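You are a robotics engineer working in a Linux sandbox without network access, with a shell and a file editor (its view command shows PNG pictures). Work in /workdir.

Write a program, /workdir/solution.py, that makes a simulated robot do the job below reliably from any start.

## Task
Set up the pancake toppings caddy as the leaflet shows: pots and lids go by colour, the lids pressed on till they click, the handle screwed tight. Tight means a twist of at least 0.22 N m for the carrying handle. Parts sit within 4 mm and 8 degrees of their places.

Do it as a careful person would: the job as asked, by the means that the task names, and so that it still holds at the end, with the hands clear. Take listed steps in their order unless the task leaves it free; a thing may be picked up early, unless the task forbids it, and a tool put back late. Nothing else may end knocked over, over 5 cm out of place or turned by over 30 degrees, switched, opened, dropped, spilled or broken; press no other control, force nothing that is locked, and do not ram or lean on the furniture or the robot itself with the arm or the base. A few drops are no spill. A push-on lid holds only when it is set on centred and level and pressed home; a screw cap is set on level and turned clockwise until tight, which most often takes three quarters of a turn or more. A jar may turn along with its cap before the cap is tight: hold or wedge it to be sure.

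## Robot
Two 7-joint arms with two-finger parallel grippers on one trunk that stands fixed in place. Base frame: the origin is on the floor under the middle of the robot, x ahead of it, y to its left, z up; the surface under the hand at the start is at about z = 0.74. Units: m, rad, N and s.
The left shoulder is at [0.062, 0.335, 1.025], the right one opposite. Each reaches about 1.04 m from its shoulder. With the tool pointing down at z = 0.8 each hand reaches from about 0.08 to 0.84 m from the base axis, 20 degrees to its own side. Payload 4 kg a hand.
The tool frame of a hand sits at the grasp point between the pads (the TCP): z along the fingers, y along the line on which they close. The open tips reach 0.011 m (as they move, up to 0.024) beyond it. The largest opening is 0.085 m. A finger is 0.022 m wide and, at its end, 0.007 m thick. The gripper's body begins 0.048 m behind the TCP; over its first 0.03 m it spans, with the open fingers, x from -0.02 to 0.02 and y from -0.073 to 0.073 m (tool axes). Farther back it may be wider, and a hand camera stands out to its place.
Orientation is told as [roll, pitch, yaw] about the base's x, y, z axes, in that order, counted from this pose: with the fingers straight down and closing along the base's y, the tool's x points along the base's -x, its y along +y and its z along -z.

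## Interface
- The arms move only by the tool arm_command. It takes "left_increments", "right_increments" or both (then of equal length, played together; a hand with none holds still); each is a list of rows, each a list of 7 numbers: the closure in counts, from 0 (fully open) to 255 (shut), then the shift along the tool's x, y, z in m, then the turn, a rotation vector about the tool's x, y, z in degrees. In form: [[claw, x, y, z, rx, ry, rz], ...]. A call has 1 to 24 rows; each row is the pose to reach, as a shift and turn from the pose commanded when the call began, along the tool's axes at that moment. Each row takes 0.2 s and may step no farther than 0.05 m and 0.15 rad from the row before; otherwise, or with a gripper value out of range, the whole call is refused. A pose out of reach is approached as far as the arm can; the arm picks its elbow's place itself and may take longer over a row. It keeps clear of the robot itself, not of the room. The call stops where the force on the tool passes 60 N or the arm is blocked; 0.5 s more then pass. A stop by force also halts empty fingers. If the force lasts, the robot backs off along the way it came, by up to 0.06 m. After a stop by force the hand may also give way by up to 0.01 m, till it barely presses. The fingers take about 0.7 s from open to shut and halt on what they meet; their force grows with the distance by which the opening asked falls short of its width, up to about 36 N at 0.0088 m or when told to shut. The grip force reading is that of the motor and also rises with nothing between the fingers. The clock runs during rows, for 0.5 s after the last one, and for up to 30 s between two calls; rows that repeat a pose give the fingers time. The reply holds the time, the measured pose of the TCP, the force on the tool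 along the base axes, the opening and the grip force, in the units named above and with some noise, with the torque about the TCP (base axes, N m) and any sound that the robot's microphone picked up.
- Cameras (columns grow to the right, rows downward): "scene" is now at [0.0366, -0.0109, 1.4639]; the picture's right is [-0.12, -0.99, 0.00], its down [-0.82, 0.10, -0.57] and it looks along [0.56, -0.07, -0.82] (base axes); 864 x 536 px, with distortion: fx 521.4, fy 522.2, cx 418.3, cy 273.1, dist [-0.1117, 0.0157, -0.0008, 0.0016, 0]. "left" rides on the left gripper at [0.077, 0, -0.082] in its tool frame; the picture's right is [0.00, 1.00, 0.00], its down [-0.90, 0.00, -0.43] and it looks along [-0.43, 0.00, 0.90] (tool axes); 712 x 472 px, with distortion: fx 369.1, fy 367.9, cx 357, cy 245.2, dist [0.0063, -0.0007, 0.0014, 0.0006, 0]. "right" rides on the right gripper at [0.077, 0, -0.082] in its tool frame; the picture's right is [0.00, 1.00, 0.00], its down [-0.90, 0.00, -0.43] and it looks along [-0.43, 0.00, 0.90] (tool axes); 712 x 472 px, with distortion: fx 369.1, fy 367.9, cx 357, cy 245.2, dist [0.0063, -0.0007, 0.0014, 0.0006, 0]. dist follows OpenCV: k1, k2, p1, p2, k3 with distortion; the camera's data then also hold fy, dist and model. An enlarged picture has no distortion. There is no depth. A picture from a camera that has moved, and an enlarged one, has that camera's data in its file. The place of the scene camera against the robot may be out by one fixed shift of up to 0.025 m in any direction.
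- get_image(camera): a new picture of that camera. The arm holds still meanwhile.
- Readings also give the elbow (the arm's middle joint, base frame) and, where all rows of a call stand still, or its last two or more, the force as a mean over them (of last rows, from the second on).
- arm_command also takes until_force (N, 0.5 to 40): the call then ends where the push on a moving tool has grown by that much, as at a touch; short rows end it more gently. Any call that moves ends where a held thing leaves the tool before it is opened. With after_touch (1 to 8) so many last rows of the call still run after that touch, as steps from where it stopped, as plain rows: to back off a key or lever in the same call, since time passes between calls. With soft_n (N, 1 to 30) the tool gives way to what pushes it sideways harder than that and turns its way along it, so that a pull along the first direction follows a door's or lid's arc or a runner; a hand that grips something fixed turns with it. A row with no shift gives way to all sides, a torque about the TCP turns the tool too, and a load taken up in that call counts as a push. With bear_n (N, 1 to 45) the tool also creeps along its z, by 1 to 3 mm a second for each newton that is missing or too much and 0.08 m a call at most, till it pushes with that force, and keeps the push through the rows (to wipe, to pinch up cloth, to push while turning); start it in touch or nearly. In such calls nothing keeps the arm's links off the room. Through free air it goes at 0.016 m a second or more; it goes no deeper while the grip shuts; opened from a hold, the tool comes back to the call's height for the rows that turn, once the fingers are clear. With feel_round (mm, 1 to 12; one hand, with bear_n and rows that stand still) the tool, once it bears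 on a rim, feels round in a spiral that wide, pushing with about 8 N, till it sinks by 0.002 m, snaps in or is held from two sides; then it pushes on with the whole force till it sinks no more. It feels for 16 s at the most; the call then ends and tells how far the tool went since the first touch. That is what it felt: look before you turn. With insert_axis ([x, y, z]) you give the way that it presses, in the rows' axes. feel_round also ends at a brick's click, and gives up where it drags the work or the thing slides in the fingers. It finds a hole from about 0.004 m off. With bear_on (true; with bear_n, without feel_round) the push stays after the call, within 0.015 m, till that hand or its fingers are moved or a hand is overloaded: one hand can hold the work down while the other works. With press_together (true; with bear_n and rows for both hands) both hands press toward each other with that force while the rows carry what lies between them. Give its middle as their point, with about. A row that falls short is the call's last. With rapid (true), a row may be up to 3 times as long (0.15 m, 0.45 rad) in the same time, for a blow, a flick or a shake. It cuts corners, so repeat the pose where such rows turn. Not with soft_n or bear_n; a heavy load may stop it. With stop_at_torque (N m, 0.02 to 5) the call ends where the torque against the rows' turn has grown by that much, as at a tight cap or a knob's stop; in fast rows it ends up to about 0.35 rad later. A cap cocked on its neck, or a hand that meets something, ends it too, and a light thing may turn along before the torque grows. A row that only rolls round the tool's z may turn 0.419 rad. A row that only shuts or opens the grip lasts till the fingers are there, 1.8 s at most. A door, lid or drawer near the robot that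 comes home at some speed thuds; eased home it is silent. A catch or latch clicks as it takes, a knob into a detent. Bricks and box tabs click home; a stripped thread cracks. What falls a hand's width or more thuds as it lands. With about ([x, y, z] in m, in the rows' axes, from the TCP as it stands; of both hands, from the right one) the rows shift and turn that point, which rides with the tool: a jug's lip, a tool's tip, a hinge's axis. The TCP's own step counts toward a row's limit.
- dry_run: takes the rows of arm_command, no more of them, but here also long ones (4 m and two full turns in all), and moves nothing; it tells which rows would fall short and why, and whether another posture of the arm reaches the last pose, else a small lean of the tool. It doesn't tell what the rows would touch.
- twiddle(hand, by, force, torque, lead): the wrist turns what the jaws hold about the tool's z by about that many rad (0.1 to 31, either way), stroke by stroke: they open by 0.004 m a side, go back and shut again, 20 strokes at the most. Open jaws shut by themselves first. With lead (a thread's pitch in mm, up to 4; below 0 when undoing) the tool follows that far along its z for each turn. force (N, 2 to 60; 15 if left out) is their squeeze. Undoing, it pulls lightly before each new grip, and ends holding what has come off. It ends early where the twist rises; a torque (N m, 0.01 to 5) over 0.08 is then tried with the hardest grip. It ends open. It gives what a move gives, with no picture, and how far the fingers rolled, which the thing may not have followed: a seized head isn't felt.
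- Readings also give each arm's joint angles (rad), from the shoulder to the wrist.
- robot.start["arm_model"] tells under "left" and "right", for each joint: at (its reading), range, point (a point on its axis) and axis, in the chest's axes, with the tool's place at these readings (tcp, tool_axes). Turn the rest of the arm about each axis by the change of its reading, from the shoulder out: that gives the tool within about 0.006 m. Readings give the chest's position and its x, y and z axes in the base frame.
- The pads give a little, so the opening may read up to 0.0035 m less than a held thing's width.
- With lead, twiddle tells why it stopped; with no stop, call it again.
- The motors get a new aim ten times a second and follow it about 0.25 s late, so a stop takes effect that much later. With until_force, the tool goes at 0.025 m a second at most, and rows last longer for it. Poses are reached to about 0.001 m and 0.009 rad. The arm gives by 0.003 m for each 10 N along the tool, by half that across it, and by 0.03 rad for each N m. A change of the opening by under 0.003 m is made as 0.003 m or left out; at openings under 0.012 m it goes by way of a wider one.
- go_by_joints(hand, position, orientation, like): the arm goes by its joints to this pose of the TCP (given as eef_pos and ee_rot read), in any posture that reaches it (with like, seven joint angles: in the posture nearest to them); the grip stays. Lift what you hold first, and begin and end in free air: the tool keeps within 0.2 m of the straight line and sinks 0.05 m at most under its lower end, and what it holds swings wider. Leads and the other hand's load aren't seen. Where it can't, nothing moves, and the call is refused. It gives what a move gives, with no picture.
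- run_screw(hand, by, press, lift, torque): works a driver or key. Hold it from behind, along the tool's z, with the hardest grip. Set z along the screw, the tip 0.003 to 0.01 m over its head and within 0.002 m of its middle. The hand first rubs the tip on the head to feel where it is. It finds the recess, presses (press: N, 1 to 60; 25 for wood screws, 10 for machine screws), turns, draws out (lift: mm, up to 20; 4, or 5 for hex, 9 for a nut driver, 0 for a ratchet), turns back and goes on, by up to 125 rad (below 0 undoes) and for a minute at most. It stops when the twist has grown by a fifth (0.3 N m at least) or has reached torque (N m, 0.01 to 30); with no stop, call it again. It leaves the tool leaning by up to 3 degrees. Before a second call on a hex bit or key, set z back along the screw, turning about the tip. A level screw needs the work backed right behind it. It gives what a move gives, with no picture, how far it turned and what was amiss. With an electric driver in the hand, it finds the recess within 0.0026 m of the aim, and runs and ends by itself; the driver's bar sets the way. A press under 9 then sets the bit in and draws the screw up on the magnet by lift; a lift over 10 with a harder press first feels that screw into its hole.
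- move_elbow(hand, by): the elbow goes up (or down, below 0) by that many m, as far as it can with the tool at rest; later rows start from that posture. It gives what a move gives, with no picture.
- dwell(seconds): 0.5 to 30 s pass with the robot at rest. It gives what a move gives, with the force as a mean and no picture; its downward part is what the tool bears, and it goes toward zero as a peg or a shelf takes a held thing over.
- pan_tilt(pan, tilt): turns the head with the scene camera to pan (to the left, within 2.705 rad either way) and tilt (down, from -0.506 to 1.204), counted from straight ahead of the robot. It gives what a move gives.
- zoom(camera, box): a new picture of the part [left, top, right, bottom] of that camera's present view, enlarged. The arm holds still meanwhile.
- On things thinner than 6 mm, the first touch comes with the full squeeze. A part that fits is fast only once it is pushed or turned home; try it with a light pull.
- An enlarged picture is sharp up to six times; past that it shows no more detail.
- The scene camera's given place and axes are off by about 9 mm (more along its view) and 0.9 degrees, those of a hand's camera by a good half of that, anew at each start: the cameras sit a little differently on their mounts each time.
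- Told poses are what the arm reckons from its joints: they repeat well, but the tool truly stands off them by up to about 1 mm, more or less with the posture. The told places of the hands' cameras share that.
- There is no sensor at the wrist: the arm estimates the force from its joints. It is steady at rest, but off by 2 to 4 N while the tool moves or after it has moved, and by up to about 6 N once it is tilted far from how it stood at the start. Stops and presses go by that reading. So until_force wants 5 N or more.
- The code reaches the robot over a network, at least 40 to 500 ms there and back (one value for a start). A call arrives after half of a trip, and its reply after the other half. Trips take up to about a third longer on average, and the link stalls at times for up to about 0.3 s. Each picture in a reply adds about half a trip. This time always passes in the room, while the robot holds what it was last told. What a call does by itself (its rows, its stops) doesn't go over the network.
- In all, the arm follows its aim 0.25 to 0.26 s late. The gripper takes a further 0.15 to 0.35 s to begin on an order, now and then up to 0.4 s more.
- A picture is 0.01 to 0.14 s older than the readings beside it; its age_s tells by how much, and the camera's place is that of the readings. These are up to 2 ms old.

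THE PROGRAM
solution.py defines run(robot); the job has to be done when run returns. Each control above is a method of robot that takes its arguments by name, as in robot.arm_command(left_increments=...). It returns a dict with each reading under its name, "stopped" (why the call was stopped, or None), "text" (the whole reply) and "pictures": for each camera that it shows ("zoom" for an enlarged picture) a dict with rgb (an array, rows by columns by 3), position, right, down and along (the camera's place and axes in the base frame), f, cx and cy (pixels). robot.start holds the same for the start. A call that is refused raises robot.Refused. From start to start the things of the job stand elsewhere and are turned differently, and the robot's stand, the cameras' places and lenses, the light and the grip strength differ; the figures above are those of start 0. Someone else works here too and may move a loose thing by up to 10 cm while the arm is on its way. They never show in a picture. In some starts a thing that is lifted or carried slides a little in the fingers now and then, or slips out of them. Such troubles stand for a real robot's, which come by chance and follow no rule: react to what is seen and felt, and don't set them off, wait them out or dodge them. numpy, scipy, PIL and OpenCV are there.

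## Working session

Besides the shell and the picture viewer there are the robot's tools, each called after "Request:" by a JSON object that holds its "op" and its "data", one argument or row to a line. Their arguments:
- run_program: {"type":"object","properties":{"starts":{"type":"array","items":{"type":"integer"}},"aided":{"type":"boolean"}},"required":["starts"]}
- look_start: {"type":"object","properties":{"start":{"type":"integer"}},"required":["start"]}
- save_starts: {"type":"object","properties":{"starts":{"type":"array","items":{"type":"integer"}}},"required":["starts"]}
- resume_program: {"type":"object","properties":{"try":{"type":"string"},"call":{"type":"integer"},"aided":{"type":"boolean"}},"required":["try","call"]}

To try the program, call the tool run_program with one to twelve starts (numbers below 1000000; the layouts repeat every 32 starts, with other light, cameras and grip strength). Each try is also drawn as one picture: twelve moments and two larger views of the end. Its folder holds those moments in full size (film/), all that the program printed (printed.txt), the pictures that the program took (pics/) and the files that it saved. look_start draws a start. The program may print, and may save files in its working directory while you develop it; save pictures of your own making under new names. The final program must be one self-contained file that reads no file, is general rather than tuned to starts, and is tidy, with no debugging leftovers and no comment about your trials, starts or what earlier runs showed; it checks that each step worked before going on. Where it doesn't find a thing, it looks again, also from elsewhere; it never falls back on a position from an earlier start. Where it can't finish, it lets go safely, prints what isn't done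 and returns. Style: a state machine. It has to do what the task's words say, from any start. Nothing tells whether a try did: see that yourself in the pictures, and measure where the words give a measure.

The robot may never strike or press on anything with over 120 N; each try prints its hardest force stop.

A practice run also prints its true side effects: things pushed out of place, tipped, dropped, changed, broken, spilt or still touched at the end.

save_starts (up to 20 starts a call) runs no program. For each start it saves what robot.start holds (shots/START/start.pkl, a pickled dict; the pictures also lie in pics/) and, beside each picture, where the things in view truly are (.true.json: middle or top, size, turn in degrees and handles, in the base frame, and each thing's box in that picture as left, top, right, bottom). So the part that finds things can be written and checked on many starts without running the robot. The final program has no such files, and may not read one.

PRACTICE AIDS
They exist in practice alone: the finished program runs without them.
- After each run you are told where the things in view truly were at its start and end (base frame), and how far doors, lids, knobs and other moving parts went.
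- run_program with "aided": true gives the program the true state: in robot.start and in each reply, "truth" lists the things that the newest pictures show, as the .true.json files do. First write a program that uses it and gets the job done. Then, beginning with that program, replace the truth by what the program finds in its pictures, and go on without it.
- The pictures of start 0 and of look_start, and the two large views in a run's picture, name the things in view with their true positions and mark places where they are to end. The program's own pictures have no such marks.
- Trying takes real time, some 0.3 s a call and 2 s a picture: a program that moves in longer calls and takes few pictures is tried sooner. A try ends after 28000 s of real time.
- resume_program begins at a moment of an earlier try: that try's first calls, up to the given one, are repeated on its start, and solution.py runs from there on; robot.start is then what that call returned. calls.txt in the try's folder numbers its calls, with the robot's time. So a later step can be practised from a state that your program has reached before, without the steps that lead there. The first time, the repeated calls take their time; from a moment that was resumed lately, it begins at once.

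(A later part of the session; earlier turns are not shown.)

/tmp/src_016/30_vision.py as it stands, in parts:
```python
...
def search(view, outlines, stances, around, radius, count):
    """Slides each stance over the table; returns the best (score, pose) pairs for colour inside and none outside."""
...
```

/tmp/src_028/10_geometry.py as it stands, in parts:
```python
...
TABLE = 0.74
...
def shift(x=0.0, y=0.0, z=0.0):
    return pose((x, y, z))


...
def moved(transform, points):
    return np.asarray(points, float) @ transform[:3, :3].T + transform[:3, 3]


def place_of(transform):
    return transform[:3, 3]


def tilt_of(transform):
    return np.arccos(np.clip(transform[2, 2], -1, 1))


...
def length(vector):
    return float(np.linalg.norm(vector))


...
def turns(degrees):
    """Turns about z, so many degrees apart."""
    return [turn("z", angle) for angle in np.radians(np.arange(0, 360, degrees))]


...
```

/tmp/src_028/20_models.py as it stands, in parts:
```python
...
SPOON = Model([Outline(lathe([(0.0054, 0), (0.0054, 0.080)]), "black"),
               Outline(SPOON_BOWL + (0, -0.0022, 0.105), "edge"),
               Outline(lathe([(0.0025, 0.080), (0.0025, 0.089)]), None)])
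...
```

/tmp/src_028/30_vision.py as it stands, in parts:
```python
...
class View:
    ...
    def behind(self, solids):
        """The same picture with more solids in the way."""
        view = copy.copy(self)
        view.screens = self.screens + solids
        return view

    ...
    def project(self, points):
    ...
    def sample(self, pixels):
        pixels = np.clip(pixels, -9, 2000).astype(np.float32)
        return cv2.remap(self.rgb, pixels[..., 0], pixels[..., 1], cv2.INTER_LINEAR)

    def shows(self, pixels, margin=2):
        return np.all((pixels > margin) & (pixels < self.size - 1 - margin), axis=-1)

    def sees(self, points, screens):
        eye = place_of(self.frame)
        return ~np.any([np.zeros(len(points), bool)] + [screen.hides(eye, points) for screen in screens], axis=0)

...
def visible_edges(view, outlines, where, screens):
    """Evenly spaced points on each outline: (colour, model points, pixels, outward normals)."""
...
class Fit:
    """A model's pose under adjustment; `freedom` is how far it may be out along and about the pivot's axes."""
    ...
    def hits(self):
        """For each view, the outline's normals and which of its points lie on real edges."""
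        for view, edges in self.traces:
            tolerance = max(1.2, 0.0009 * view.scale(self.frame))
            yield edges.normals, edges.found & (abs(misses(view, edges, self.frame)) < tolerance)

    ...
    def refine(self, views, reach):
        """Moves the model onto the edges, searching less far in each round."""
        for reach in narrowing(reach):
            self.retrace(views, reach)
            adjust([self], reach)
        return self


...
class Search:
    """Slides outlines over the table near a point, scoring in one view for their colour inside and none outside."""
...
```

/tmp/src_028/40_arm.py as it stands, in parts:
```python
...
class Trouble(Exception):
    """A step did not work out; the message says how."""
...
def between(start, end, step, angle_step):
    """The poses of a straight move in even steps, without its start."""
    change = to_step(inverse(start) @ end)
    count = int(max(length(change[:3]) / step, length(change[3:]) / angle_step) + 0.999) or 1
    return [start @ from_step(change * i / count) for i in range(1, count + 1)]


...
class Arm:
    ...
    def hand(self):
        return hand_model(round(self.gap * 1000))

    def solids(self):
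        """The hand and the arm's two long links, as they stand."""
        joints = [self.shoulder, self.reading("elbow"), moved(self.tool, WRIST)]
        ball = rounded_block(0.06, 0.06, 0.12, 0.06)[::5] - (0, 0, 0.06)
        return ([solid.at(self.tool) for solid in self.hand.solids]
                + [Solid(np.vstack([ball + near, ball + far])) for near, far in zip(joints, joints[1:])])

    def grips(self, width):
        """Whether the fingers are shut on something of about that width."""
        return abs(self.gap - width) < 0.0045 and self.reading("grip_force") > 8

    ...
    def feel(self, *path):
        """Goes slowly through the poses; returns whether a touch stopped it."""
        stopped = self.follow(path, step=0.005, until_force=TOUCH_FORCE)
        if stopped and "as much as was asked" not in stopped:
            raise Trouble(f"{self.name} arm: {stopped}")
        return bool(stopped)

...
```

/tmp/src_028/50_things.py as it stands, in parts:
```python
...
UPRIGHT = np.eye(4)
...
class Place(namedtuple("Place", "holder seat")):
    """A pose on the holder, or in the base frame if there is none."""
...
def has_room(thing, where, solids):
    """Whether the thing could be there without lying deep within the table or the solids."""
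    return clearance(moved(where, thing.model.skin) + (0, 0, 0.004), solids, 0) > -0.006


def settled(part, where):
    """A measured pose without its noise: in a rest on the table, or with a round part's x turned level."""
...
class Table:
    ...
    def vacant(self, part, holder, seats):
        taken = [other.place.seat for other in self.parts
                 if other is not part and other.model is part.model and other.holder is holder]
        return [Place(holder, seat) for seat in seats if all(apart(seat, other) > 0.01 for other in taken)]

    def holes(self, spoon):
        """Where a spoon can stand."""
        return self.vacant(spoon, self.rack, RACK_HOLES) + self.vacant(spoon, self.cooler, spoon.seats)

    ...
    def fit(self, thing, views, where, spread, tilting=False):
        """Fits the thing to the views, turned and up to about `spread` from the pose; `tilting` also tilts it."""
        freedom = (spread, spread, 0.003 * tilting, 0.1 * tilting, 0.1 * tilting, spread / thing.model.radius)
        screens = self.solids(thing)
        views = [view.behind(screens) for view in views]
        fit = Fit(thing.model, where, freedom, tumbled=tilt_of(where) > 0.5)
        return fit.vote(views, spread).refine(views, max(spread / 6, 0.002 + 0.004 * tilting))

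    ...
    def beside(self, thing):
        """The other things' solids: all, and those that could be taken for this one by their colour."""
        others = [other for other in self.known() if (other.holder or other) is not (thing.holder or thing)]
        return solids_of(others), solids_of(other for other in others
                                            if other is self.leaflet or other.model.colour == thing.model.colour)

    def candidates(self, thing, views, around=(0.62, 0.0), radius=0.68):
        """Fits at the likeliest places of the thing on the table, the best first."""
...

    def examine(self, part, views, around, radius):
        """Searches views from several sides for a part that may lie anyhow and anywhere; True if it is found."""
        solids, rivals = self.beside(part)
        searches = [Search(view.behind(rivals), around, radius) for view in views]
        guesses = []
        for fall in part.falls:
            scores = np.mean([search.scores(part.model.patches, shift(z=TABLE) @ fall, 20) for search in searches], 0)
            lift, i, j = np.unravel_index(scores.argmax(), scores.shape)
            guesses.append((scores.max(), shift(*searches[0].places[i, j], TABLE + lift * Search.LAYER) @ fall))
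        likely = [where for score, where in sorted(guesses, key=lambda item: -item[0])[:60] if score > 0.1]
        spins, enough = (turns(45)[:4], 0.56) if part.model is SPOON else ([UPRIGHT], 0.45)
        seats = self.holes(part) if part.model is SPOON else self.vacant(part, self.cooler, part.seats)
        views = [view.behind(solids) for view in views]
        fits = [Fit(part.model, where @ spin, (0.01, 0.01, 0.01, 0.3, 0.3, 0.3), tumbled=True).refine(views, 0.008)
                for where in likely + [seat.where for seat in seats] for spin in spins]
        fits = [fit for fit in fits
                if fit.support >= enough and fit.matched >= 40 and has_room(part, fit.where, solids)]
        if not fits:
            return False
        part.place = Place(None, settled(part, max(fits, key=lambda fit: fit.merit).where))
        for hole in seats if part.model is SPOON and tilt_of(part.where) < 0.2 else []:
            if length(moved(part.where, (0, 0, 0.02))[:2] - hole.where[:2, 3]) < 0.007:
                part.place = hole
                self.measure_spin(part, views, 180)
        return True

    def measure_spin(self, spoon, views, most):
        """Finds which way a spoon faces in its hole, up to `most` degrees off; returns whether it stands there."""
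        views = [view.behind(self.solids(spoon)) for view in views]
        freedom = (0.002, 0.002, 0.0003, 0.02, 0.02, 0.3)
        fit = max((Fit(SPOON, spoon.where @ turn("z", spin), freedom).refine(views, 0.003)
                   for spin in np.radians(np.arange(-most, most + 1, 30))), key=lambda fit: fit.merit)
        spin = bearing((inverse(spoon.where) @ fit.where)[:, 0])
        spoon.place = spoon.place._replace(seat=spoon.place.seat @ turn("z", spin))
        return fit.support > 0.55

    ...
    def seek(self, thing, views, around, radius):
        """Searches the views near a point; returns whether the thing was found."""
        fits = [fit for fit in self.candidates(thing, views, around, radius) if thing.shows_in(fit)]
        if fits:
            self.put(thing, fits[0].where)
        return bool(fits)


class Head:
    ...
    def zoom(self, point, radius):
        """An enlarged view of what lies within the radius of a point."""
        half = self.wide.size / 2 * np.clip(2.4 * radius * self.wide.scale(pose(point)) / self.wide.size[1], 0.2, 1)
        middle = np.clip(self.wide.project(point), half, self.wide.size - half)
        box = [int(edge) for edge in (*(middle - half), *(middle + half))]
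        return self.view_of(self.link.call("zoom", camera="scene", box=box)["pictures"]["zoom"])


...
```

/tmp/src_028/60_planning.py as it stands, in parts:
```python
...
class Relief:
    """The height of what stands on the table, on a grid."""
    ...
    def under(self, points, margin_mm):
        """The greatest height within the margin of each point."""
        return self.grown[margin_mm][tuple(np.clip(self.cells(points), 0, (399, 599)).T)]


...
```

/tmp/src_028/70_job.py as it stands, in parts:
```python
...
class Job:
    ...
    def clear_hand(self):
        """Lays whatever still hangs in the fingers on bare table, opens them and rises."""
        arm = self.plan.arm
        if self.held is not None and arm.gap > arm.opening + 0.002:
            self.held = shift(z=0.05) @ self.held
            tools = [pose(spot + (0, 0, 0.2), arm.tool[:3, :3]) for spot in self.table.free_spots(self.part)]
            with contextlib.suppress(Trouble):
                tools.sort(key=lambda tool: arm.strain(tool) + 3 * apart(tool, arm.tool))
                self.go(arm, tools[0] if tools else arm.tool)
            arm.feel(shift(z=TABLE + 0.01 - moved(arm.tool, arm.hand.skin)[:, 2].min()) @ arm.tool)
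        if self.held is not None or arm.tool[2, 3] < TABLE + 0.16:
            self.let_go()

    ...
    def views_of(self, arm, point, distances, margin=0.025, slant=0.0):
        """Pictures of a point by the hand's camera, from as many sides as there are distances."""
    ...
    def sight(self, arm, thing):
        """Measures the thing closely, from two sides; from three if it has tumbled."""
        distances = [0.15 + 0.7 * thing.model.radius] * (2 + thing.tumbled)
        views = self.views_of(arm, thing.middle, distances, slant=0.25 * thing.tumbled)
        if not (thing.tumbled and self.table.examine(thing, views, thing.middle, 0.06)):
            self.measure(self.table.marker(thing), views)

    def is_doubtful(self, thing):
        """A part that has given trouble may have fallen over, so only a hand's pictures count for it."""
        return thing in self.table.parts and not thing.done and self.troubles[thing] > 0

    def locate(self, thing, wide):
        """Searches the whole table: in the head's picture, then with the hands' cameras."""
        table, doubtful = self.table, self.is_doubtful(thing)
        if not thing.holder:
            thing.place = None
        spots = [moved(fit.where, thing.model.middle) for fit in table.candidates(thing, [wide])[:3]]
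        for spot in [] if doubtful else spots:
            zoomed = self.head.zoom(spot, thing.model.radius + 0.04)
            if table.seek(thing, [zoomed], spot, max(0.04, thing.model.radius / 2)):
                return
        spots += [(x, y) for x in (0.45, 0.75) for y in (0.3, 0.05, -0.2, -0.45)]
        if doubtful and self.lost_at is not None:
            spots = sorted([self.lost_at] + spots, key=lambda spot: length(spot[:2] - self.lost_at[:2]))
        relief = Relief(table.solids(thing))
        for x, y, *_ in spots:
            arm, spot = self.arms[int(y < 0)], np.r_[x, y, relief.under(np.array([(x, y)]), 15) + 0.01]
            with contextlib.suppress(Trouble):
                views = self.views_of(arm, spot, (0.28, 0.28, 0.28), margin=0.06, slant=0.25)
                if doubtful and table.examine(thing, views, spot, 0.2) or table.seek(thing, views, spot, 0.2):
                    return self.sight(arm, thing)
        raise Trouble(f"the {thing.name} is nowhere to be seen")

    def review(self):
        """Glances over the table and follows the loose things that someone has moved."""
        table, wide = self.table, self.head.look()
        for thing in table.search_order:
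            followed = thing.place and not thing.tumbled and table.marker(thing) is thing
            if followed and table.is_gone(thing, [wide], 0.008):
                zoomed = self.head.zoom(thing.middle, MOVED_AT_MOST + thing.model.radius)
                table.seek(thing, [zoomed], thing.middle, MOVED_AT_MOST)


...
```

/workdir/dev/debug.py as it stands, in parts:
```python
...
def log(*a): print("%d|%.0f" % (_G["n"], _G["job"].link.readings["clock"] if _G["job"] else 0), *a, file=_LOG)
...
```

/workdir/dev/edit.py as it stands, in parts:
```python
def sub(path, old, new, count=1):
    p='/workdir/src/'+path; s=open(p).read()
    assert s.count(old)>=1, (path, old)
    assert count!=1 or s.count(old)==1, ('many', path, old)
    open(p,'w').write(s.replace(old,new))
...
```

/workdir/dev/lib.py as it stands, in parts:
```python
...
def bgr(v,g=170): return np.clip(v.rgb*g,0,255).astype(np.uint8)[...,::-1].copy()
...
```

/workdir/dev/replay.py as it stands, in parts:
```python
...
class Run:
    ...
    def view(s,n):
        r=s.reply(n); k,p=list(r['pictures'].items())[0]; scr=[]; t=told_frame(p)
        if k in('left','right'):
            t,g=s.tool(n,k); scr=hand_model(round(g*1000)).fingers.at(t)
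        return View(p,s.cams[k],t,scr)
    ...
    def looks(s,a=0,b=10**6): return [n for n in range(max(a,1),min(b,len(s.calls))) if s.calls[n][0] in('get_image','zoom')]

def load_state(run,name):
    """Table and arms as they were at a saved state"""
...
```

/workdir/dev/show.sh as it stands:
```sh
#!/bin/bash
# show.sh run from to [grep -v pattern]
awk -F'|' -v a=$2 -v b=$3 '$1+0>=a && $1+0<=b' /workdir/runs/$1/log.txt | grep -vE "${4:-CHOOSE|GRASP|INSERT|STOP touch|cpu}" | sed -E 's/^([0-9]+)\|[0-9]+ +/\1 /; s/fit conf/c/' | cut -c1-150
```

```bash
cd /workdir; dev/show.sh 028_start203 641 800 "STOP touch|cpu| conf " | head -60; cat dev/t47.py; cat dev/t53.py; python3 dev/t53.py 028_start203 558 592 left | cut -c1-170
```

```text
641 spin True 17.8 true [18.0]
641 CHOOSE spoon 
642 PUSH spoon 
642 TROUBLE no grip gets it to its place
642 RECOVER spoon 
642 SURVEY spoon 
646 cand spoon None 0.95/43@(511.7 222.8)C(1.3 1.1 -0.6) tilt 91/90 z6 0.63/46@(337.7 -562.5) 0.52/44@(574.7 271.8)
653 exam spoon 0.2 (394.9 -11.1) True (441.6 57.2 750.9) C(42.6 67.2 -64.1) tilt 86/0 z75
659 exam spoon 0.06 (441.6 57.2) True (501.6 74.0 745.4) C(-77.4 25.0 -69.6) tilt 90/0 z75
659 CHOOSE spoon 
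660 PUSH spoon 
660 TROUBLE no grip gets it to its place
660 RECOVER spoon 
660 SURVEY spoon 
663 cand spoon None 0.93/43@(511.8 222.8)C(1.3 1.2 -0.6) tilt 91/90 z6 0.65/46@(338.8 -562.0) 0.60/45@(370.1 -562.4)
670 exam spoon 0.2 (394.9 -11.1) True (435.2 56.0 753.1) C(36.2 66.0 -61.9) tilt 87/0 z75
678 exam spoon 0.06 (435.2 56.0) True (500.1 74.0 745.4) C(-78.9 25.0 -69.6) tilt 90/0 z75
678 CHOOSE spoon 
679 PUSH spoon 
679 TROUBLE no grip gets it to its place
679 RECOVER spoon 
679 SURVEY spoon 
682 cand spoon None 0.95/43@(511.8 222.9)C(1.3 1.2 -0.6) tilt 91/90 z6 0.61/46@(338.8 -561.9) 0.58/45@(378.0 -562.1)
689 exam spoon 0.2 (394.9 -11.1) True (433.6 55.1 754.1) C(34.6 65.1 -60.9) tilt 88/0 z75
697 exam spoon 0.06 (433.6 55.1) True (498.6 74.0 745.4) C(-80.4 25.0 -69.6) tilt 90/0 z75
697 CHOOSE spoon 
698 PUSH spoon 
698 TROUBLE no grip gets it to its place
698 RECOVER spoon 
698 SURVEY spoon 
701 cand spoon None 0.95/43@(511.7 222.8)C(1.3 1.2 -0.6) tilt 91/90 z6 0.65/46@(338.7 -561.7) 0.55/44@(572.5 270.6)
708 exam spoon 0.2 (394.9 -11.1) True (433.8 54.7 751.6) C(34.8 64.7 -63.4) tilt 87/0 z75
716 exam spoon 0.06 (433.8 54.7) True (493.0 72.1 745.4) C(-86.0 23.1 -69.6) tilt 90/0 z75
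716 CHOOSE spoon 
717 PUSH spoon 
717 TROUBLE no grip gets it to its place
717 RECOVER spoon 
717 SURVEY spoon 
720 cand spoon None 0.95/43@(511.7 222.8)C(1.3 1.1 -0.6) tilt 91/90 z6 0.67/45@(378.1 -562.0) 0.60/45@(433.7 -561.9)
727 exam spoon 0.2 (394.9 -11.1) True (434.4 55.7 754.3) C(35.4 65.7 -60.7) tilt 89/0 z75
735 exam spoon 0.06 (434.4 55.7) True (498.2 73.7 745.4) C(-80.8 24.7 -69.6) tilt 90/0 z75
735 CHOOSE spoon 
736 PUSH spoon 
736 TROUBLE no grip gets it to its place
736 RECOVER spoon 
736 SURVEY spoon 
739 cand spoon None 0.93/43@(511.8 222.8)C(1.3 1.2 -0.6) tilt 91/90 z6 0.64/44@(392.1 -559.0) 0.62/45@(432.9 -561.0)
746 exam spoon 0.2 (394.9 -11.1) True (436.6 56.1 754.8) C(37.6 66.1 -60.2) tilt 88/0 z75
754 exam spoon 0.06 (436.6 56.1) True (500.4 74.2 745.4) C(-78.6 25.2 -69.6) tilt 90/0 z75
754 CHOOSE spoon 
755 PUSH spoon 
755 TROUBLE no grip gets it to its place
755 RECOVER spoon 
755 SURVEY spoon 
758 cand spoon None 0.95/43@(511.7 222.8)C(1.3 1.1 -0.6) tilt 91/90 z6 0.67/46@(340.6 -561.3) 0.59/46@(426.9 -557.9)
765 exam spoon 0.2 (394.9 -11.1) True (434.7 55.4 754.7) C(35.7 65.4 -60.3) tilt 85/0 z75
773 exam spoon 0.06 (434.7 55.4) True (434.9 52.6 740.9) C(35.9 62.6 -74.1) tilt 88/0 z75
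773 CHOOSE spoon 
774 PUSH spoon 
774 TROUBLE no grip gets it to its place
exec(open('/workdir/dev/replay.py').read())
R=Run(sys.argv[1]); a,b=int(sys.argv[2]),int(sys.argv[3])
ims=[cv2.resize(bgr(R.view(n)),(534,354)) for n in R.looks(a,b+1)]; print(R.looks(a,b+1))
while len(ims)%3: ims.append(ims[0]*0)
cv2.imwrite('/tmp/a.png',np.vstack([np.hstack(ims[i:i+3]) for i in range(0,len(ims),3)]))
exec(open('/workdir/dev/replay.py').read())
R=Run(sys.argv[1]); h=sys.argv[4]
for n in range(int(sys.argv[2]),int(sys.argv[3])+1):
    c,k,r=R.calls[n]
    if c!='arm_command': continue
    t,g=R.tool(n,h); pts=moved(t,hand_model(round(g*1000)).skin); low=pts[pts[:,2]<pts[:,2].min()+0.001].mean(0)
    print(n,len(list(k.values())[0]),k.get('until_force'),desc(t),'low',np.round(low*1000,1),'gap %.1f'%(g*1000),'F',r[h+'_ft_force'],(r['stopped'] or '')[:50])
558 2 None y103/l0 low [689.6 323.9 808.5] gap 10.8 F [0.7, -1.0, -0.8] 
560 4 None y103/l0 low [688.7 323.8 876. ] gap 10.8 F [0.3, -0.4, -1.0] 
561 24 None y-166/l0 low [397.2  13.2 888.7] gap 6.0 F [1.1, -0.3, -0.1] 
562 2 None y-162/l1 low [399.3  -7.1 887. ] gap 7.1 F [-0.3, 7.8, 8.2] 
564 5 None y-172/l10 low [385.1 -12.2 889.5] gap 6.9 F [-2.7, 5.6, 7.5] 
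566 1 None y-173/l11 low [387.6 -11.4 889.4] gap 6.9 F [-3.4, 4.9, 6.6] 
567 1 None y-172/l11 low [388.4 -11.2 889.2] gap 6.9 F [-2.9, 4.4, 4.6] 
568 1 None y-172/l11 low [388.4 -10.9 889.3] gap 6.4 F [-2.7, 4.1, 2.2] 
569 1 None y-172/l11 low [388.5 -10.9 889.3] gap 6.4 F [-2.1, 4.4, 0.5] 
570 1 None y-172/l11 low [388.2 -10.9 889.3] gap 6.4 F [-0.8, 4.4, -1.3] 
571 17 7 y-172/l11 low [388.5 -11.7 889.5] gap 6.4 F [-1.6, 3.4, 2.5] stopped in row 3 (left hand): the force on the too
572 2 None y-172/l12 low [389.2 -12.6 888.7] gap 7.1 F [-1.9, 6.1, 11.6] 
573 2 None y-173/l11 low [389.1 -11.3 888.4] gap 6.9 F [0.0, 5.2, 3.6] 
575 2 None y-173/l12 low [389.7 -12.9 881.2] gap 8.0 F [2.3, 4.1, 6.4] 
576 14 7 y-173/l12 low [389.1 -12.4 881. ] gap 8.0 F [1.5, 3.7, 1.2] stopped in row 2 (left hand): the force on the too
577 2 None y-173/l12 low [389.2 -14.3 880.7] gap 8.5 F [-0.3, 3.3, 10.6] 
578 2 None y-173/l12 low [389.1 -12.6 881. ] gap 7.6 F [1.0, 2.8, 1.8] 
580 2 None y-174/l11 low [390.7 -14.  879.8] gap 8.5 F [-1.8, 4.9, 7.2] 
581 14 7 y-172/l12 low [390.8 -13.8 879.6] gap 8.0 F [0.1, 3.6, 1.8] stopped in row 3 (left hand): the force on the too
582 2 None y-172/l12 low [390.6 -15.6 879.5] gap 8.5 F [-0.5, 2.5, 11.6] 
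583 2 None y-172/l12 low [390.7 -14.4 879.5] gap 8.0 F [0.7, 2.9, 2.1] 
585 4 None y-173/l12 low [390.2 -16.2 895. ] gap 6.4 F [-0.7, -1.2, -1.7] 
586 1 None y-173/l9 low [388.4 -11.1 896.8] gap 6.4 F [0.1, 0.6, -1.0] 
587 18 None y-173/l9 low [473.  200.9 914.6] gap 6.4 F [-1.0, -0.8, -0.5] 
588 24 7 y-173/l9 low [473.  200.4 823.6] gap 6.4 F [0.5, -1.0, 1.1] stopped in row 21 (left hand): the force on the to
589 2 None y-173/l9 low [475.  182.7 823.7] gap 28.8 F [0.5, -1.1, 0.3] 
590 4 None y-173/l9 low [473.2 182.2 894.3] gap 28.8 F [0.7, 1.0, -1.6] 
591 18 None y90/l0 low [ 369.3  579.8 1056.9] gap 28.8 F [0.9, 0.0, -1.2] 
```

```bash
cd /workdir; cat > dev/t68.py <<'E'
exec(open('/workdir/dev/replay.py').read())
run='028_start203'; R=Run(run); print(sorted(os.path.basename(f) for f in glob.glob(R.d+'/state_6*')))
t,arms,part=load_state(run,'642_recover')
ims=[]
for (a,b,spot,r) in ((647,653,(0.3949,-0.0111,0.8),0.2),(654,659,(0.4416,0.0572,0.75),0.06)):
    L=R.looks(a,b+1); views=[R.view(n) for n in L]; part.place=None
    ok=t.examine(part,views,np.array(spot),r); print(L,ok,part.middle)
    vs=[v.behind(t.solids(part)) for v in views]
    f=Fit(SPOON,part.where,(0.001,)*6,tumbled=True).refine(vs,0.002); print(f.support,f.matched,f.in_sight,f.merit,[(len(h),h.sum()) for _,h in f.hits()])
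    for v in vs:
        im=bgr(v)
        for c,p,px,nn in visible_edges(v,SPOON.outlines,part.where,v.screens):
            for q in px: cv2.circle(im,(int(q[0]),int(q[1])),1,(0,0,255),-1)
        ims.append(cv2.resize(im,(534,354)))
cv2.imwrite('/tmp/a.png',np.vstack([np.hstack(ims[i:i+3]) for i in range(0,len(ims),3)]))
E
python3 dev/t68.py; grep -h "CARRY spoon" runs/02[2-8]*/log.txt | sed 's/.*gap //' | sort -n | uniq -c | tr '\n' ';'
```

```text
['state_607_choose.pkl', 'state_641_choose.pkl', 'state_642_recover.pkl', 'state_659_choose.pkl', 'state_660_recover.pkl', 'state_678_choose.pkl', 'state_679_recover.pkl', 'state_697_choose.pkl', 'state_698_recover.pkl']
[649, 651, 653] True [0.4328 0.0542 0.7508]
0.7625 61 80 20.924448469753692 [(32, np.int64(22)), (48, np.int64(39)), (0, np.int64(0))]
[655, 657, 659] True [0.5034 0.0751 0.7454]
0.33294233880463414 109 291 -45.010670469996185 [(113, np.int64(40)), (84, np.int64(42)), (94, np.int64(27))]
      1 6.4;      4 10.6;     62 10.8;     49 10.9;
```

View /tmp/a.png

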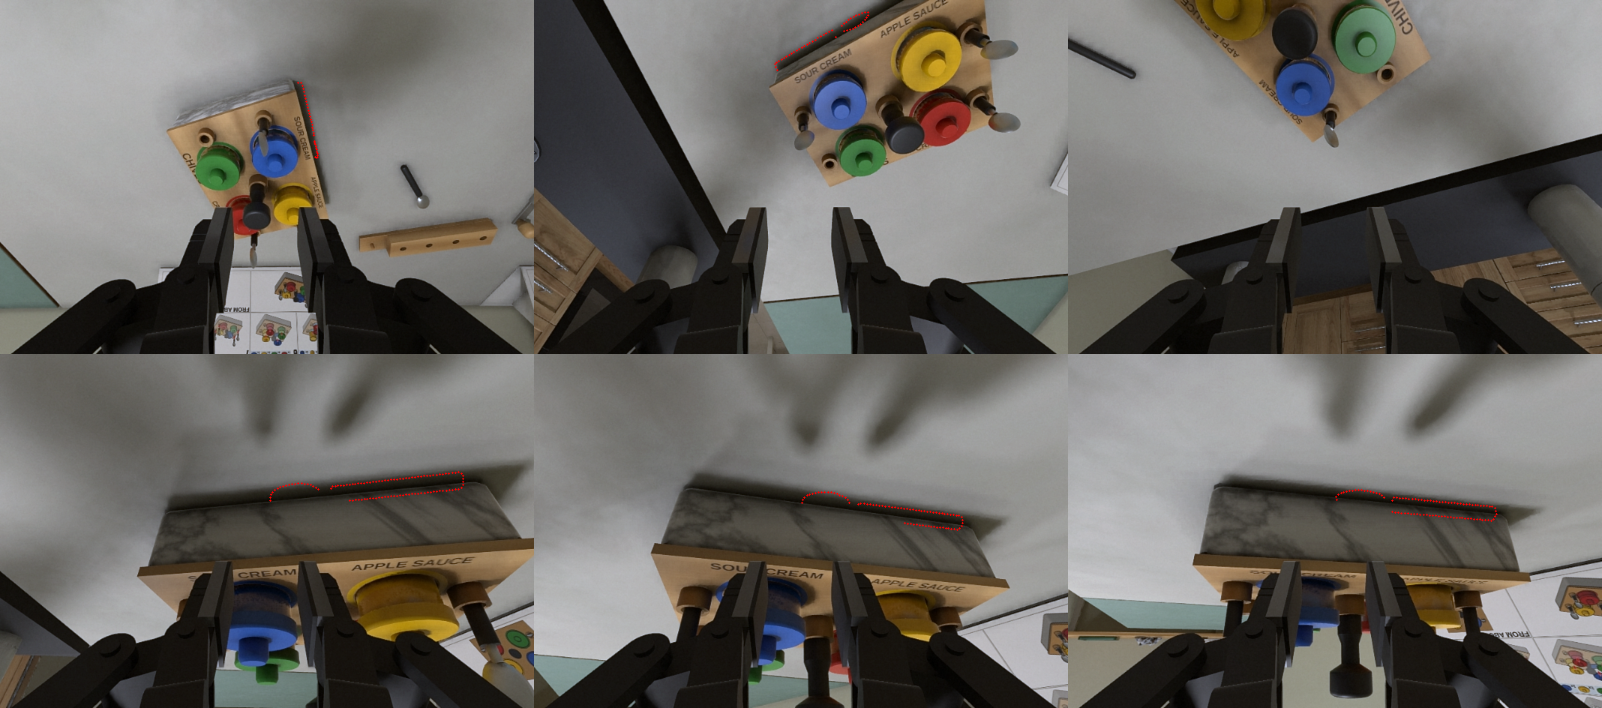

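```bash
cd /workdir; grep -l "exam spoon" runs/*/log.txt | tr '\n' ' '; cat > dev/t69.py <<'E'
exec(open('/workdir/dev/replay.py').read())
# brightness along stem for exam results (true / false)
for lg in sorted(glob.glob('/workdir/runs/02[1-8]*/log.txt')):
    run=lg.split('/')[-2]; txt=open(lg).read()
    ms=re.findall(r'^(\d+)\|\d+ +exam spoon (\S+) \((\S+) (\S+)\) True \((\S+) (\S+) (\S+)\) (.*)$',txt,re.M)
    if not ms: continue
    R=Run(run); states=sorted((int(os.path.basename(f).split('_')[1]),os.path.basename(f)[6:-4]) for f in glob.glob(R.d+'/state_*.pkl'))
    for m in ms[:6]:
        n=int(m[0]); st=[s for k,s in states if k>=n]
        if not st: continue
        try: t,arms,part=load_state(run,st[0])
        except Exception as e: continue
        mid=np.array(m[4:7],float)/1000
        sp=[p for p in t.parts[-4:] if p.place and length(p.middle-mid)<0.1]
        if not sp: continue
        part=min(sp,key=lambda p:length(p.middle-mid))
        if length(part.middle-mid)>0.012: continue
        views=[R.view(k).behind(t.solids(part)) for k in R.looks(0,n+1)[-3:]]
        f=Fit(SPOON,part.where,(0.003,0.003,0.003,0.05,0.05,0.3),tumbled=True).refine(views,0.003)
        ax=moved(f.where,np.c_[np.zeros((30,2)),np.linspace(0.005,0.075,30)]); b=[]
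        for v in views:
            px=v.project(ax); ok=v.shows(px)&v.sees(ax,v.screens)
            if ok.any(): b+=list(v.sample(px[ok][None])[0].mean(-1))
        print(run,n,m[1],'sup %.2f m%d merit %.0f'%(f.support,f.matched,f.merit),'bright',np.percentile(b,[25,50,75]).round(2) if b else None,m[7][:42])
E
python3 dev/t69.py; python3 - <<'E'
exec(open('/workdir/dev/replay.py').read())
t,arms,part=load_state('028_start203','642_recover'); part.place=None
print([has_room(part,h.where,t.beside(part)[0]) for h in t.holes(part)])
E
```

```text
runs/017_start1/log.txt runs/017_start3/log.txt runs/018_start1/log.txt runs/018_start14/log.txt runs/018_start3/log.txt runs/018_start9/log.txt runs/019_start1/log.txt runs/019_start14/log.txt runs/019_start3/log.txt runs/019_start7/log.txt runs/022_start35/log.txt runs/022_start37/log.txt runs/022_start39/log.txt runs/022_start46/log.txt runs/023_start79/log.txt runs/028_start203/log.txt runs/028_start206/log.txt 022_start35 520 0.2 sup 0.80 m100 merit 39 bright [0.23 0.35 0.43] C(0.6 0.2 -0.6) tilt 90/90 z6
022_start35 526 0.06 sup 0.69 m259 merit 33 bright [0.19 0.21 0.36] C(1.3 1.0 -0.6) tilt 90/90 z6
022_start35 593 0.2 sup 0.84 m203 merit 74 bright [0.19 0.2  0.25] C(0.5 0.5 -0.6) tilt 90/90 z6
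022_start35 600 0.06 sup 0.89 m329 merit 101 bright [0.14 0.21 0.31] C(0.0 0.2 -0.6) tilt 90/90 z6
022_start37 575 0.2 sup 0.77 m180 merit 59 bright [0.17 0.22 0.29] C(1.2 -0.6 -0.6) tilt 90/90 z6
022_start37 582 0.06 sup 0.67 m237 merit 34 bright [0.16 0.18 0.2 ] C(0.9 -0.1 -0.6) tilt 90/90 z6
022_start39 518 0.2 sup 0.84 m198 merit 77 bright [0.18 0.26 0.4 ] C(0.5 0.2 -0.6) tilt 90/90 z6
022_start39 525 0.06 sup 0.79 m275 merit 57 bright [0.14 0.17 0.25] C(0.6 0.3 -0.6) tilt 90/90 z6
022_start39 535 0.06 sup 0.81 m266 merit 73 bright [0.12 0.14 0.17] C(0.2 -0.1 -0.6) tilt 90/90 z6
022_start39 562 0.2 sup 0.81 m190 merit 65 bright [0.18 0.21 0.29] C(0.7 0.6 -0.6) tilt 90/90 z6
022_start39 568 0.06 sup 0.68 m238 merit 34 bright [0.16 0.19 0.24] C(0.8 0.5 -0.6) tilt 90/90 z6
022_start46 626 0.2 sup 0.91 m186 merit 78 bright [0.16 0.19 0.3 ] C(0.5 -1.9 -0.6) tilt 90/90 z6
022_start46 632 0.06 sup 0.73 m235 merit 53 bright [0.13 0.16 0.22] C(0.1 -0.9 -0.6) tilt 90/90 z6
023_start79 470 0.2 sup 0.95 m170 merit 73 bright [0.15 0.2  0.32] C(-0.0 -1.0 -0.6) tilt 90/90 z6
023_start79 476 0.06 sup 0.84 m319 merit 84 bright [0.14 0.16 0.29] C(-0.2 -0.6 -0.6) tilt 90/90 z6
028_start203 607 0.06 sup 0.62 m121 merit 11 bright [0.07 0.08 0.1 ] C(-89.4 21.6 -69.6) tilt 90/0 z75
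028_start203 659 0.06 sup 0.59 m134 merit 11 bright [0.08 0.1  0.12] C(-77.4 25.0 -69.6) tilt 90/0 z75
028_start203 678 0.06 sup 0.69 m151 merit 24 bright [0.11 0.12 0.14] C(-78.9 25.0 -69.6) tilt 90/0 z75
028_start206 549 0.2 sup 0.74 m112 merit 32 bright [0.2  0.27 0.34] C(-0.2 0.1 2.4) tilt 38/39 z50
028_start206 556 0.06 sup 0.81 m216 merit 57 bright [0.19 0.21 0.26] C(-0.6 0.1 1.1) tilt 37/39 z50
[np.False_, np.False_, np.False_, np.False_, np.True_]
```

```bash
cd /workdir; cp -r src /tmp/src_029; python3 - <<'E'
exec(open('dev/edit.py').read())
between('50_things.py', '    def examine(self', '    def measure_spin(self', '''    def examine(self, part, views, around, radius, wary=False):
        """Searches views from several sides for a part that may lie anyhow and anywhere; True if it is found.

        A `wary` search passes over a faint spoon, for the shadow at the foot of a thing can look like one.
        """
        solids, rivals = self.beside(part)
        searches = [Search(view.behind(rivals), around, radius) for view in views]
        guesses = []
        for fall in part.falls:
            scores = np.mean([search.scores(part.model.patches, shift(z=TABLE) @ fall, 20) for search in searches], 0)
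            lift, i, j = np.unravel_index(scores.argmax(), scores.shape)
            guesses.append((scores.max(), shift(*searches[0].places[i, j], TABLE + lift * Search.LAYER) @ fall))
        likely = [where for score, where in sorted(guesses, key=lambda item: -item[0])[:60] if score > 0.1]
        is_spoon = part.model is SPOON
        spins, enough = (turns(45)[:4], 0.56) if is_spoon else ([UPRIGHT], 0.45)
        seats = self.holes(part) if is_spoon else self.vacant(part, self.cooler, part.seats)

        def hole_of(fit):
            return next((hole for hole in seats if is_spoon and tilt_of(fit.where) < 0.2
                         and length(moved(fit.where, (0, 0, 0.02))[:2] - hole.where[:2, 3]) < 0.007), None)

        def is_plausible(fit):
            return hole_of(fit) or has_room(part, fit.where, solids) and not (wary and is_spoon and fit.merit < 30)

        views = [view.behind(solids) for view in views]
        fits = [Fit(part.model, where @ spin, (0.01, 0.01, 0.01, 0.3, 0.3, 0.3), tumbled=True).refine(views, 0.008)
                for where in likely + [seat.where for seat in seats] for spin in spins]
        fits = [fit for fit in fits if fit.support >= enough and fit.matched >= 40 and is_plausible(fit)]
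        if fits:
            best = max(fits, key=lambda fit: fit.merit)
            part.place = hole_of(best) or Place(None, settled(part, best.where))
            if part.holder:
                self.measure_spin(part, views, 180)
        return bool(fits)

''')
between('70_job.py', '    def locate(self', '    def review(self', '''    def locate(self, thing, wide):
        """Searches the whole table: in the head's picture, then with the hands' cameras."""
        table, doubtful = self.table, self.is_doubtful(thing)
        if not thing.holder:
            thing.place = None
        fits = table.candidates(thing, [wide])[:3]
        spots = [moved(fit.where, thing.model.middle) for fit in fits]
        for spot in [] if doubtful else spots:
            zoomed = self.head.zoom(spot, thing.model.radius + 0.04)
            if table.seek(thing, [zoomed], spot, max(0.04, thing.model.radius / 2)):
                return
        spots += [(x, y) for x in (0.45, 0.75) for y in (0.3, 0.05, -0.2, -0.45)]
        if doubtful and self.lost_at is not None and not (fits and fits[0].support > 0.85):
            spots = sorted([self.lost_at] + spots, key=lambda spot: length(spot[:2] - self.lost_at[:2]))
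        relief = Relief(table.solids(thing))
        for (x, y, *_), wary in [(spot, True) for spot in spots] + [(spot, False) for spot in spots[:3]]:
            arm, spot = self.arms[int(y < 0)], np.r_[x, y, relief.under(np.array([(x, y)]), 15) + 0.01]
            with contextlib.suppress(Trouble):
                views = self.views_of(arm, spot, (0.28, 0.28, 0.28), margin=0.06, slant=0.25)
                if doubtful and table.examine(thing, views, spot, 0.2, wary) or table.seek(thing, views, spot, 0.2):
                    return self.sight(arm, thing)
        raise Trouble(f"the {thing.name} is nowhere to be seen")

''')
sub('70_job.py', '''            arm.feel(shift(z=TABLE + 0.01 - moved(arm.tool, arm.hand.skin)[:, 2].min()) @ arm.tool)
''', '''            arm.feel(shift(z=TABLE + 0.01 - moved(arm.tool, arm.hand.skin)[:, 2].min()) @ arm.tool)
            self.lost_at = place_of(arm.tool)
''')
sub('40_arm.py', "abs(self.gap - width) < 0.0045 and", "abs(self.gap - width) < min(0.0045, width / 4) and")
E
awk 'length>120 {print FILENAME":"FNR": "length}' src/*.py
n=$(grep -n "TROUBLE" runs/028_start206/log.txt | sed -n 1p | cut -d: -f1); sed -n "$((n-22)),\$p" runs/028_start206/log.txt | grep -vE "STOP touch|cpu|fit conf|CHOOSE|GRASP|INSERT|SURVEY|RECOVER|fit stay" | sed -E 's/^([0-9]+)\|[0-9]+ +/\1 /' | cut -c1-130 | head -80
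```

```text
482 CARRY spoon held (-0.1 0.0 -0.0)0.0d gap 10.8
485 SLID (-32.1 1.6 2.8)23.8d
485 hold C(0.7 9.0 -7.0) tilt 22/0 z143
487 hold C(0.8 6.1 -9.7) tilt 0/22 z153
495 lean sank 0.3 h 58.4
496 hold C(1.1 5.6 -10.4) tilt 0/23 z144
497 arm_command     [-0.0002, 0.0017, -0.0045] ches
500 lean sank 0.4 h 53.2
501 hold C(1.3 5.0 -11.6) tilt 0/31 z140
502 arm_command     [0.0026, 0.0086, -0.007] chest 
505 lean sank 2.1 h 42.7
506 hold C(0.6 4.6 -13.1) tilt 1/46 z131
506 TROUBLE it stopped 43 mm above its place
510 CARRY spoon held (0.0 0.0 -0.0)0.0d gap 10.8
513 hold C(1.0 4.9 -10.4) tilt 0/44 z154
517 lean sank 1.8 h -6.2
517 RELEASE spoon at (0.3 -6.4 -6.2)1.1d F[-0.4 -3.7 -0.5]
524 spin True 60.4 true []
524 TROUBLE it faces the wrong way
529 APPROACH spoon right cost 4.3 w11 yaw -100 lean 0 final True from (516.0 -172.6 815.2) to (516.0 -172.6 754.0)
539 TROUBLE the fingers shut to 6 mm
543 cand spoon None 0.70/44@(378.1 -613.3)C(-71.7 -402.9 -44.8) tilt 91/39 z50 0.68/44@(408.6 -613.9) 0.65/43@(433.0 -612.4)
549 exam spoon 0.2 (514.6 -172.4) True (510.8 -207.9 792.4) C(-0.2 0.1 2.4) tilt 38/39 z50
556 exam spoon 0.06 (510.8 -207.9) True (510.4 -207.9 791.1) C(-0.6 0.1 1.1) tilt 37/39 z50
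557 APPROACH spoon right cost 11.0 w11 yaw -98 lean 3 final False from (510.4 -207.9 791.1) to (708.5 213.5 748.0)
564 exam spoon 0.06 (510.4 -207.9) True (510.2 -207.5 791.1) C(-0.8 0.5 1.1) tilt 39/39 z50
581 CARRY spoon held (0.3 0.0 0.5)0.0d gap 10.8
584 hold T(0.4 -0.3 1.0)-82.9d
588 lean sank 0.3 h 1.0
588 RELEASE spoon at (0.8 -0.1 1.0)0.2d F[-1.1 -1.2  1.3]
594 spin True 19.6 true [20.0]
595 APPROACH spoon left cost 3.6 w11 yaw -160 lean 12 final True from (708.3 212.0 809.3) to (594.4 17.3 754.0)
609 CARRY spoon held (0.0 0.0 -0.7)0.0d gap 10.8
611 hold T(-0.5 1.5 0.5)-0.1d
619 lean sank 0.0 h -0.3
619 RELEASE spoon at (0.0 0.3 -0.3)0.2d F[-1.9  2.4 -0.2]
626 spin True 91.3 true [91.0]
627 APPROACH spoon left cost 1.5 w11 yaw -92 lean 0 final True from (710.2 264.0 809.3) to (515.2 18.4 754.0)
640 CARRY spoon held (0.1 0.0 -0.4)0.0d gap 10.8
643 hold T(-0.1 1.3 -0.5)0.2d
651 lean sank 0.0 h -0.2
651 RELEASE spoon at (0.4 -0.2 -0.2)0.3d F[-1.  -0.5 -0.2]
658 spin True 91.1 true [90.0]
659 APPROACH spoon left cost 2.3 w11 yaw -92 lean 0 final True from (712.0 313.4 809.3) to (515.3 -171.4 754.0)
672 CARRY spoon held (-0.2 0.0 -1.0)0.0d gap 10.8
675 hold T(1.4 0.7 0.3)0.0d
683 lean sank 0.0 h -0.1
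683 RELEASE spoon at (-0.3 -1.2 -0.1)0.5d F[-2.   0.6  0.4]
690 spin True 96.1 true [91.0]
690 TROUBLE it faces the wrong way
694 APPROACH spoon right cost 1.5 w11 yaw -84 lean 0 final True from (516.0 -172.9 815.2) to (516.0 -172.9 754.0)
706 CARRY spoon held (0.5 0.0 0.0)0.0d gap 10.8
708 hold T(-0.5 -1.2 -0.3)8.1d
713 lean sank 0.1 h -0.0
713 RELEASE spoon at (-0.3 0.1 -0.0)0.2d F[0.2 0.4 0. ]
719 spin True 81.9 true [82.0]
719 TROUBLE it faces the wrong way
722 APPROACH spoon right cost 2.1 w11 yaw -98 lean 0 final True from (515.9 -172.7 815.2) to (515.9 -172.7 754.0)
734 CARRY spoon held (0.2 0.0 -0.0)0.0d gap 10.8
736 hold T(-0.2 -0.8 -0.4)1.1d
744 lean sank 0.0 h -0.3
744 RELEASE spoon at (0.7 1.1 -0.3)0.4d F[ 0.1 -0.2  2.2]
750 spin True 88.8 true [89.0]
751 APPROACH spoon left cost 3.7 w11 yaw -92 lean 12 final True from (713.2 363.3 809.3) to (592.5 -173.1 754.0)
765 CARRY spoon held (-0.1 0.0 0.3)0.0d gap 10.8
768 hold T(0.4 0.4 -0.3)-0.1d
770 hold T(1.2 0.2 -0.7)0.0d
778 lean sank 0.0 h -0.4
778 RELEASE spoon at (-0.9 -0.3 -0.4)0.3d F[-1.7 -0.4  1.7]
785 spin True 91.0 true [90.0]
785 INSPECT spoon 
798 END
```

```bash
cd /workdir; cat > dev/t70.py <<'E'
import re,glob,collections
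n=collections.Counter()
for lg in sorted(glob.glob('/workdir/runs/02[0-8]*/log.txt')):
    L=open(lg).read().split('\n'); part=None; first=False
    for i,l in enumerate(L):
        m=re.search(r' CARRY (.*?) held',l)
        if m: part=m.group(1); first=True; slid=None
        if 'SLID' in l: slid=l.split('SLID')[1]
        if ' hold ' in l and first:
            first=False; n[part.split()[-1]]+=1
            e=re.search(r'hold (.)\((\S+) (\S+) (\S+)\)(.*)',l)
            if not e: continue
            err=[float(x) for x in e.groups()[1:4]]
            if part=='spoon' and (slid or max(map(abs,err))>2.2): print(lg.split('/')[-2],l.split('|')[0],'SLID',slid,'->',l.split('hold')[1])
print(n)
E
python3 dev/t70.py; python3 dev/t47.py 028_start206 480 487
```

```text
022_start37 532 SLID  (0.4 0.2 0.7)6.3d ->  T(0.6 0.5 -0.8)2.0d
022_start37 614 SLID None ->  T(0.5 2.3 1.3)-8.6d
023_start72 471 SLID  (-1.1 0.0 0.4)2.1d ->  T(-1.2 -0.4 -0.6)2.2d
023_start75 598 SLID  (-1.4 0.3 0.7)10.0d ->  T(-1.5 -1.4 -1.0)-4.1d
026_start108 521 SLID  (0.5 0.1 0.6)0.6d ->  T(-0.1 0.1 -1.3)-0.0d
026_start108 551 SLID  (3.9 -0.1 0.3)3.4d ->  T(2.2 1.9 -0.5)2.3d
026_start142 813 SLID  (-5.2 -0.7 -0.1)3.7d ->  T(0.1 5.0 -1.0)4.3d
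026_start142 853 SLID  (0.4 0.1 0.4)2.1d ->  T(0.5 0.7 -0.7)2.8d
028_start203 563 SLID  (-12.2 2.2 8.6)15.4d ->  C(-8.7 -6.2 19.9) tilt 11/5 z118
028_start206 485 SLID  (-32.1 1.6 2.8)23.8d ->  C(0.7 9.0 -7.0) tilt 22/0 z143
028_start206 513 SLID None ->  C(1.0 4.9 -10.4) tilt 0/44 z154
Counter({'spoon': 109, 'pot': 104, 'lid': 104, 'handle': 62, 'pack': 55, 'deck': 26})
[481, 485, 487]
```

View /tmp/a.png

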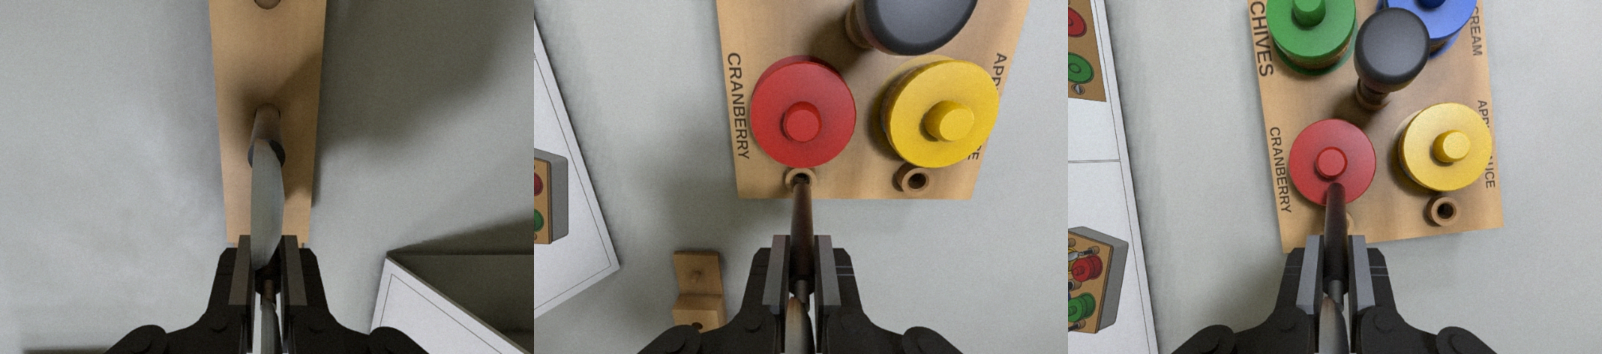

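```bash
cd /workdir; cat > dev/t71.py <<'E'
import re,glob,collections
for lg in sorted(glob.glob('/workdir/runs/0[12][0-9]*/log.txt')):
    if lg<'/workdir/runs/017': continue
    L=open(lg).read().split('\n'); part=None; first=False; out=[]
    for i,l in enumerate(L):
        m=re.search(r' CARRY (.*?) held',l)
        if m: part=m.group(1); first=True; slid=None
        if 'SLID' in l: slid=l.split('SLID')[1]
        if ' hold ' in l and first:
            first=False
            e=re.search(r'hold (.)\((\S+) (\S+) (\S+)\)(.*)',l)
            err=[float(x) for x in e.groups()[1:4]] if e else [0]
            big=slid and (max(abs(float(x)) for x in re.findall(r'-?\d+\.\d',slid))>2)
            spin=part=='spoon' and e and e.group(1)=='T' and 4<abs(float(e.group(5)[:-1]))<40
            if big or spin or max(map(abs,err))>3: out.append('%s %s>%s'%(part.split()[-1],(slid or ' -').strip(),l.split('hold')[1].strip()[:24]))
    if out: print(lg.split('/')[-2],'; '.join(out))
E
python3 dev/t71.py | cut -c1-330
```

```text
018_start14 spoon ->T(-0.3 0.5 1.3)-7.7d; spoon ->T(-0.2 0.1 -0.1)-10.9d
018_start9 spoon ->T(0.5 -0.5 1.5)13.6d; spoon ->T(-0.9 -1.8 0.9)9.6d
019_start1 spoon ->T(-0.2 0.9 -0.4)14.4d; spoon (-0.5 -0.1 -0.5)3.0d>T(-0.3 0.4 1.8)2.7d
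019_start14 spoon ->C(-1.9 3.9 0.4) tilt 90/; spoon ->T(0.5 -0.6 -3.1)11.3d
019_start3 spoon ->T(-0.4 -0.9 -3.8)-11.2d; spoon ->T(0.1 -1.2 -3.1)11.0d
019_start7 spoon ->C(-2.6 -4.9 0.2) tilt 90; spoon ->T(0.6 -0.5 1.1)-12.4d; spoon ->T(-0.3 -0.2 0.8)8.4d; spoon ->T(-0.2 -0.2 -4.0)12.1d; spoon ->T(-0.4 -0.1 -0.3)15.6d
021_start37 deck (-0.2 -0.0 3.4)0.2d>T(0.6 1.1 0.4)0.2d
022_start37 pot (2.3 0.0 2.0)1.4d>T(-0.7 1.2 0.8); spoon (0.4 0.2 0.7)6.3d>T(0.6 0.5 -0.8)2.0d; spoon ->T(0.5 2.3 1.3)-8.6d
022_start39 spoon ->T(0.2 0.5 -0.2)-6.3d; spoon ->T(0.1 0.4 1.2)-5.5d
022_start46 spoon ->T(0.5 -0.5 0.5)4.5d
023_start64 lid (-1.4 0.0 -0.5)2.3d>T(-0.4 -1.4 0.7); lid (0.5 0.0 -0.6)3.3d>T(0.3 0.0 0.6)
023_start70 pot ->T(-21.3 229.1 67.4)
023_start72 handle (2.3 0.0 1.4)1.5d>; spoon (-1.1 0.0 0.4)2.1d>T(-1.2 -0.4 -0.6)2.2d
023_start73 pack (1.0 -0.0 7.0)1.1d>T(1.5 0.2 -6.1)-0.3d
023_start75 pack (-1.5 0.0 2.5)4.1d>T(-1.3 0.5 5.8)-0.5d; spoon (-1.4 0.3 0.7)10.0d>T(-1.5 -1.4 -1.0)-4.1d
023_start79 pack (-1.8 -0.0 2.0)3.2d>T(-1.2 0.1 3.6)-0.4d; spoon ->T(-0.1 -0.2 -0.5)6.2d
026_start108 spoon (3.9 -0.1 0.3)3.4d>T(2.2 1.9 -0.5)2.3d
026_start142 spoon (-5.2 -0.7 -0.1)3.7d>T(0.1 5.0 -1.0)4.3d; spoon (0.4 0.1 0.4)2.1d>T(0.5 0.7 -0.7)2.8d
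028_start131 deck (-0.1 0.0 6.4)0.2d>T(0.1 -0.1 0.8)-0.2d; pot (1.1 0.0 2.7)2.6d>T(0.5 0.3 0.9)
028_start203 pot (0.3 0.0 3.1)0.0d>T(0.3 0.5 0.5); spoon ->T(-1.2 0.2 -0.4)8.3d; spoon (-12.2 2.2 8.6)15.4d>C(-8.7 -6.2 19.9) tilt 1
028_start205 pack (-0.3 -0.0 -1.2)2.2d>T(0.1 1.1 0.9)0.5d; deck (0.2 0.0 5.2)0.5d>T(0.3 0.8 0.8)0.5d; spoon ->T(0.5 0.3 0.0)9.2d
028_start206 pack ->T(1.6 1.1 7.5)0.2d; pot (2.3 0.0 2.5)1.4d>T(0.5 -0.2 0.8); spoon (-32.1 1.6 2.8)23.8d>C(0.7 9.0 -7.0) tilt 22/; spoon ->C(1.0 4.9 -10.4) tilt 0/; spoon ->T(-0.5 -1.2 -0.3)8.1d
```

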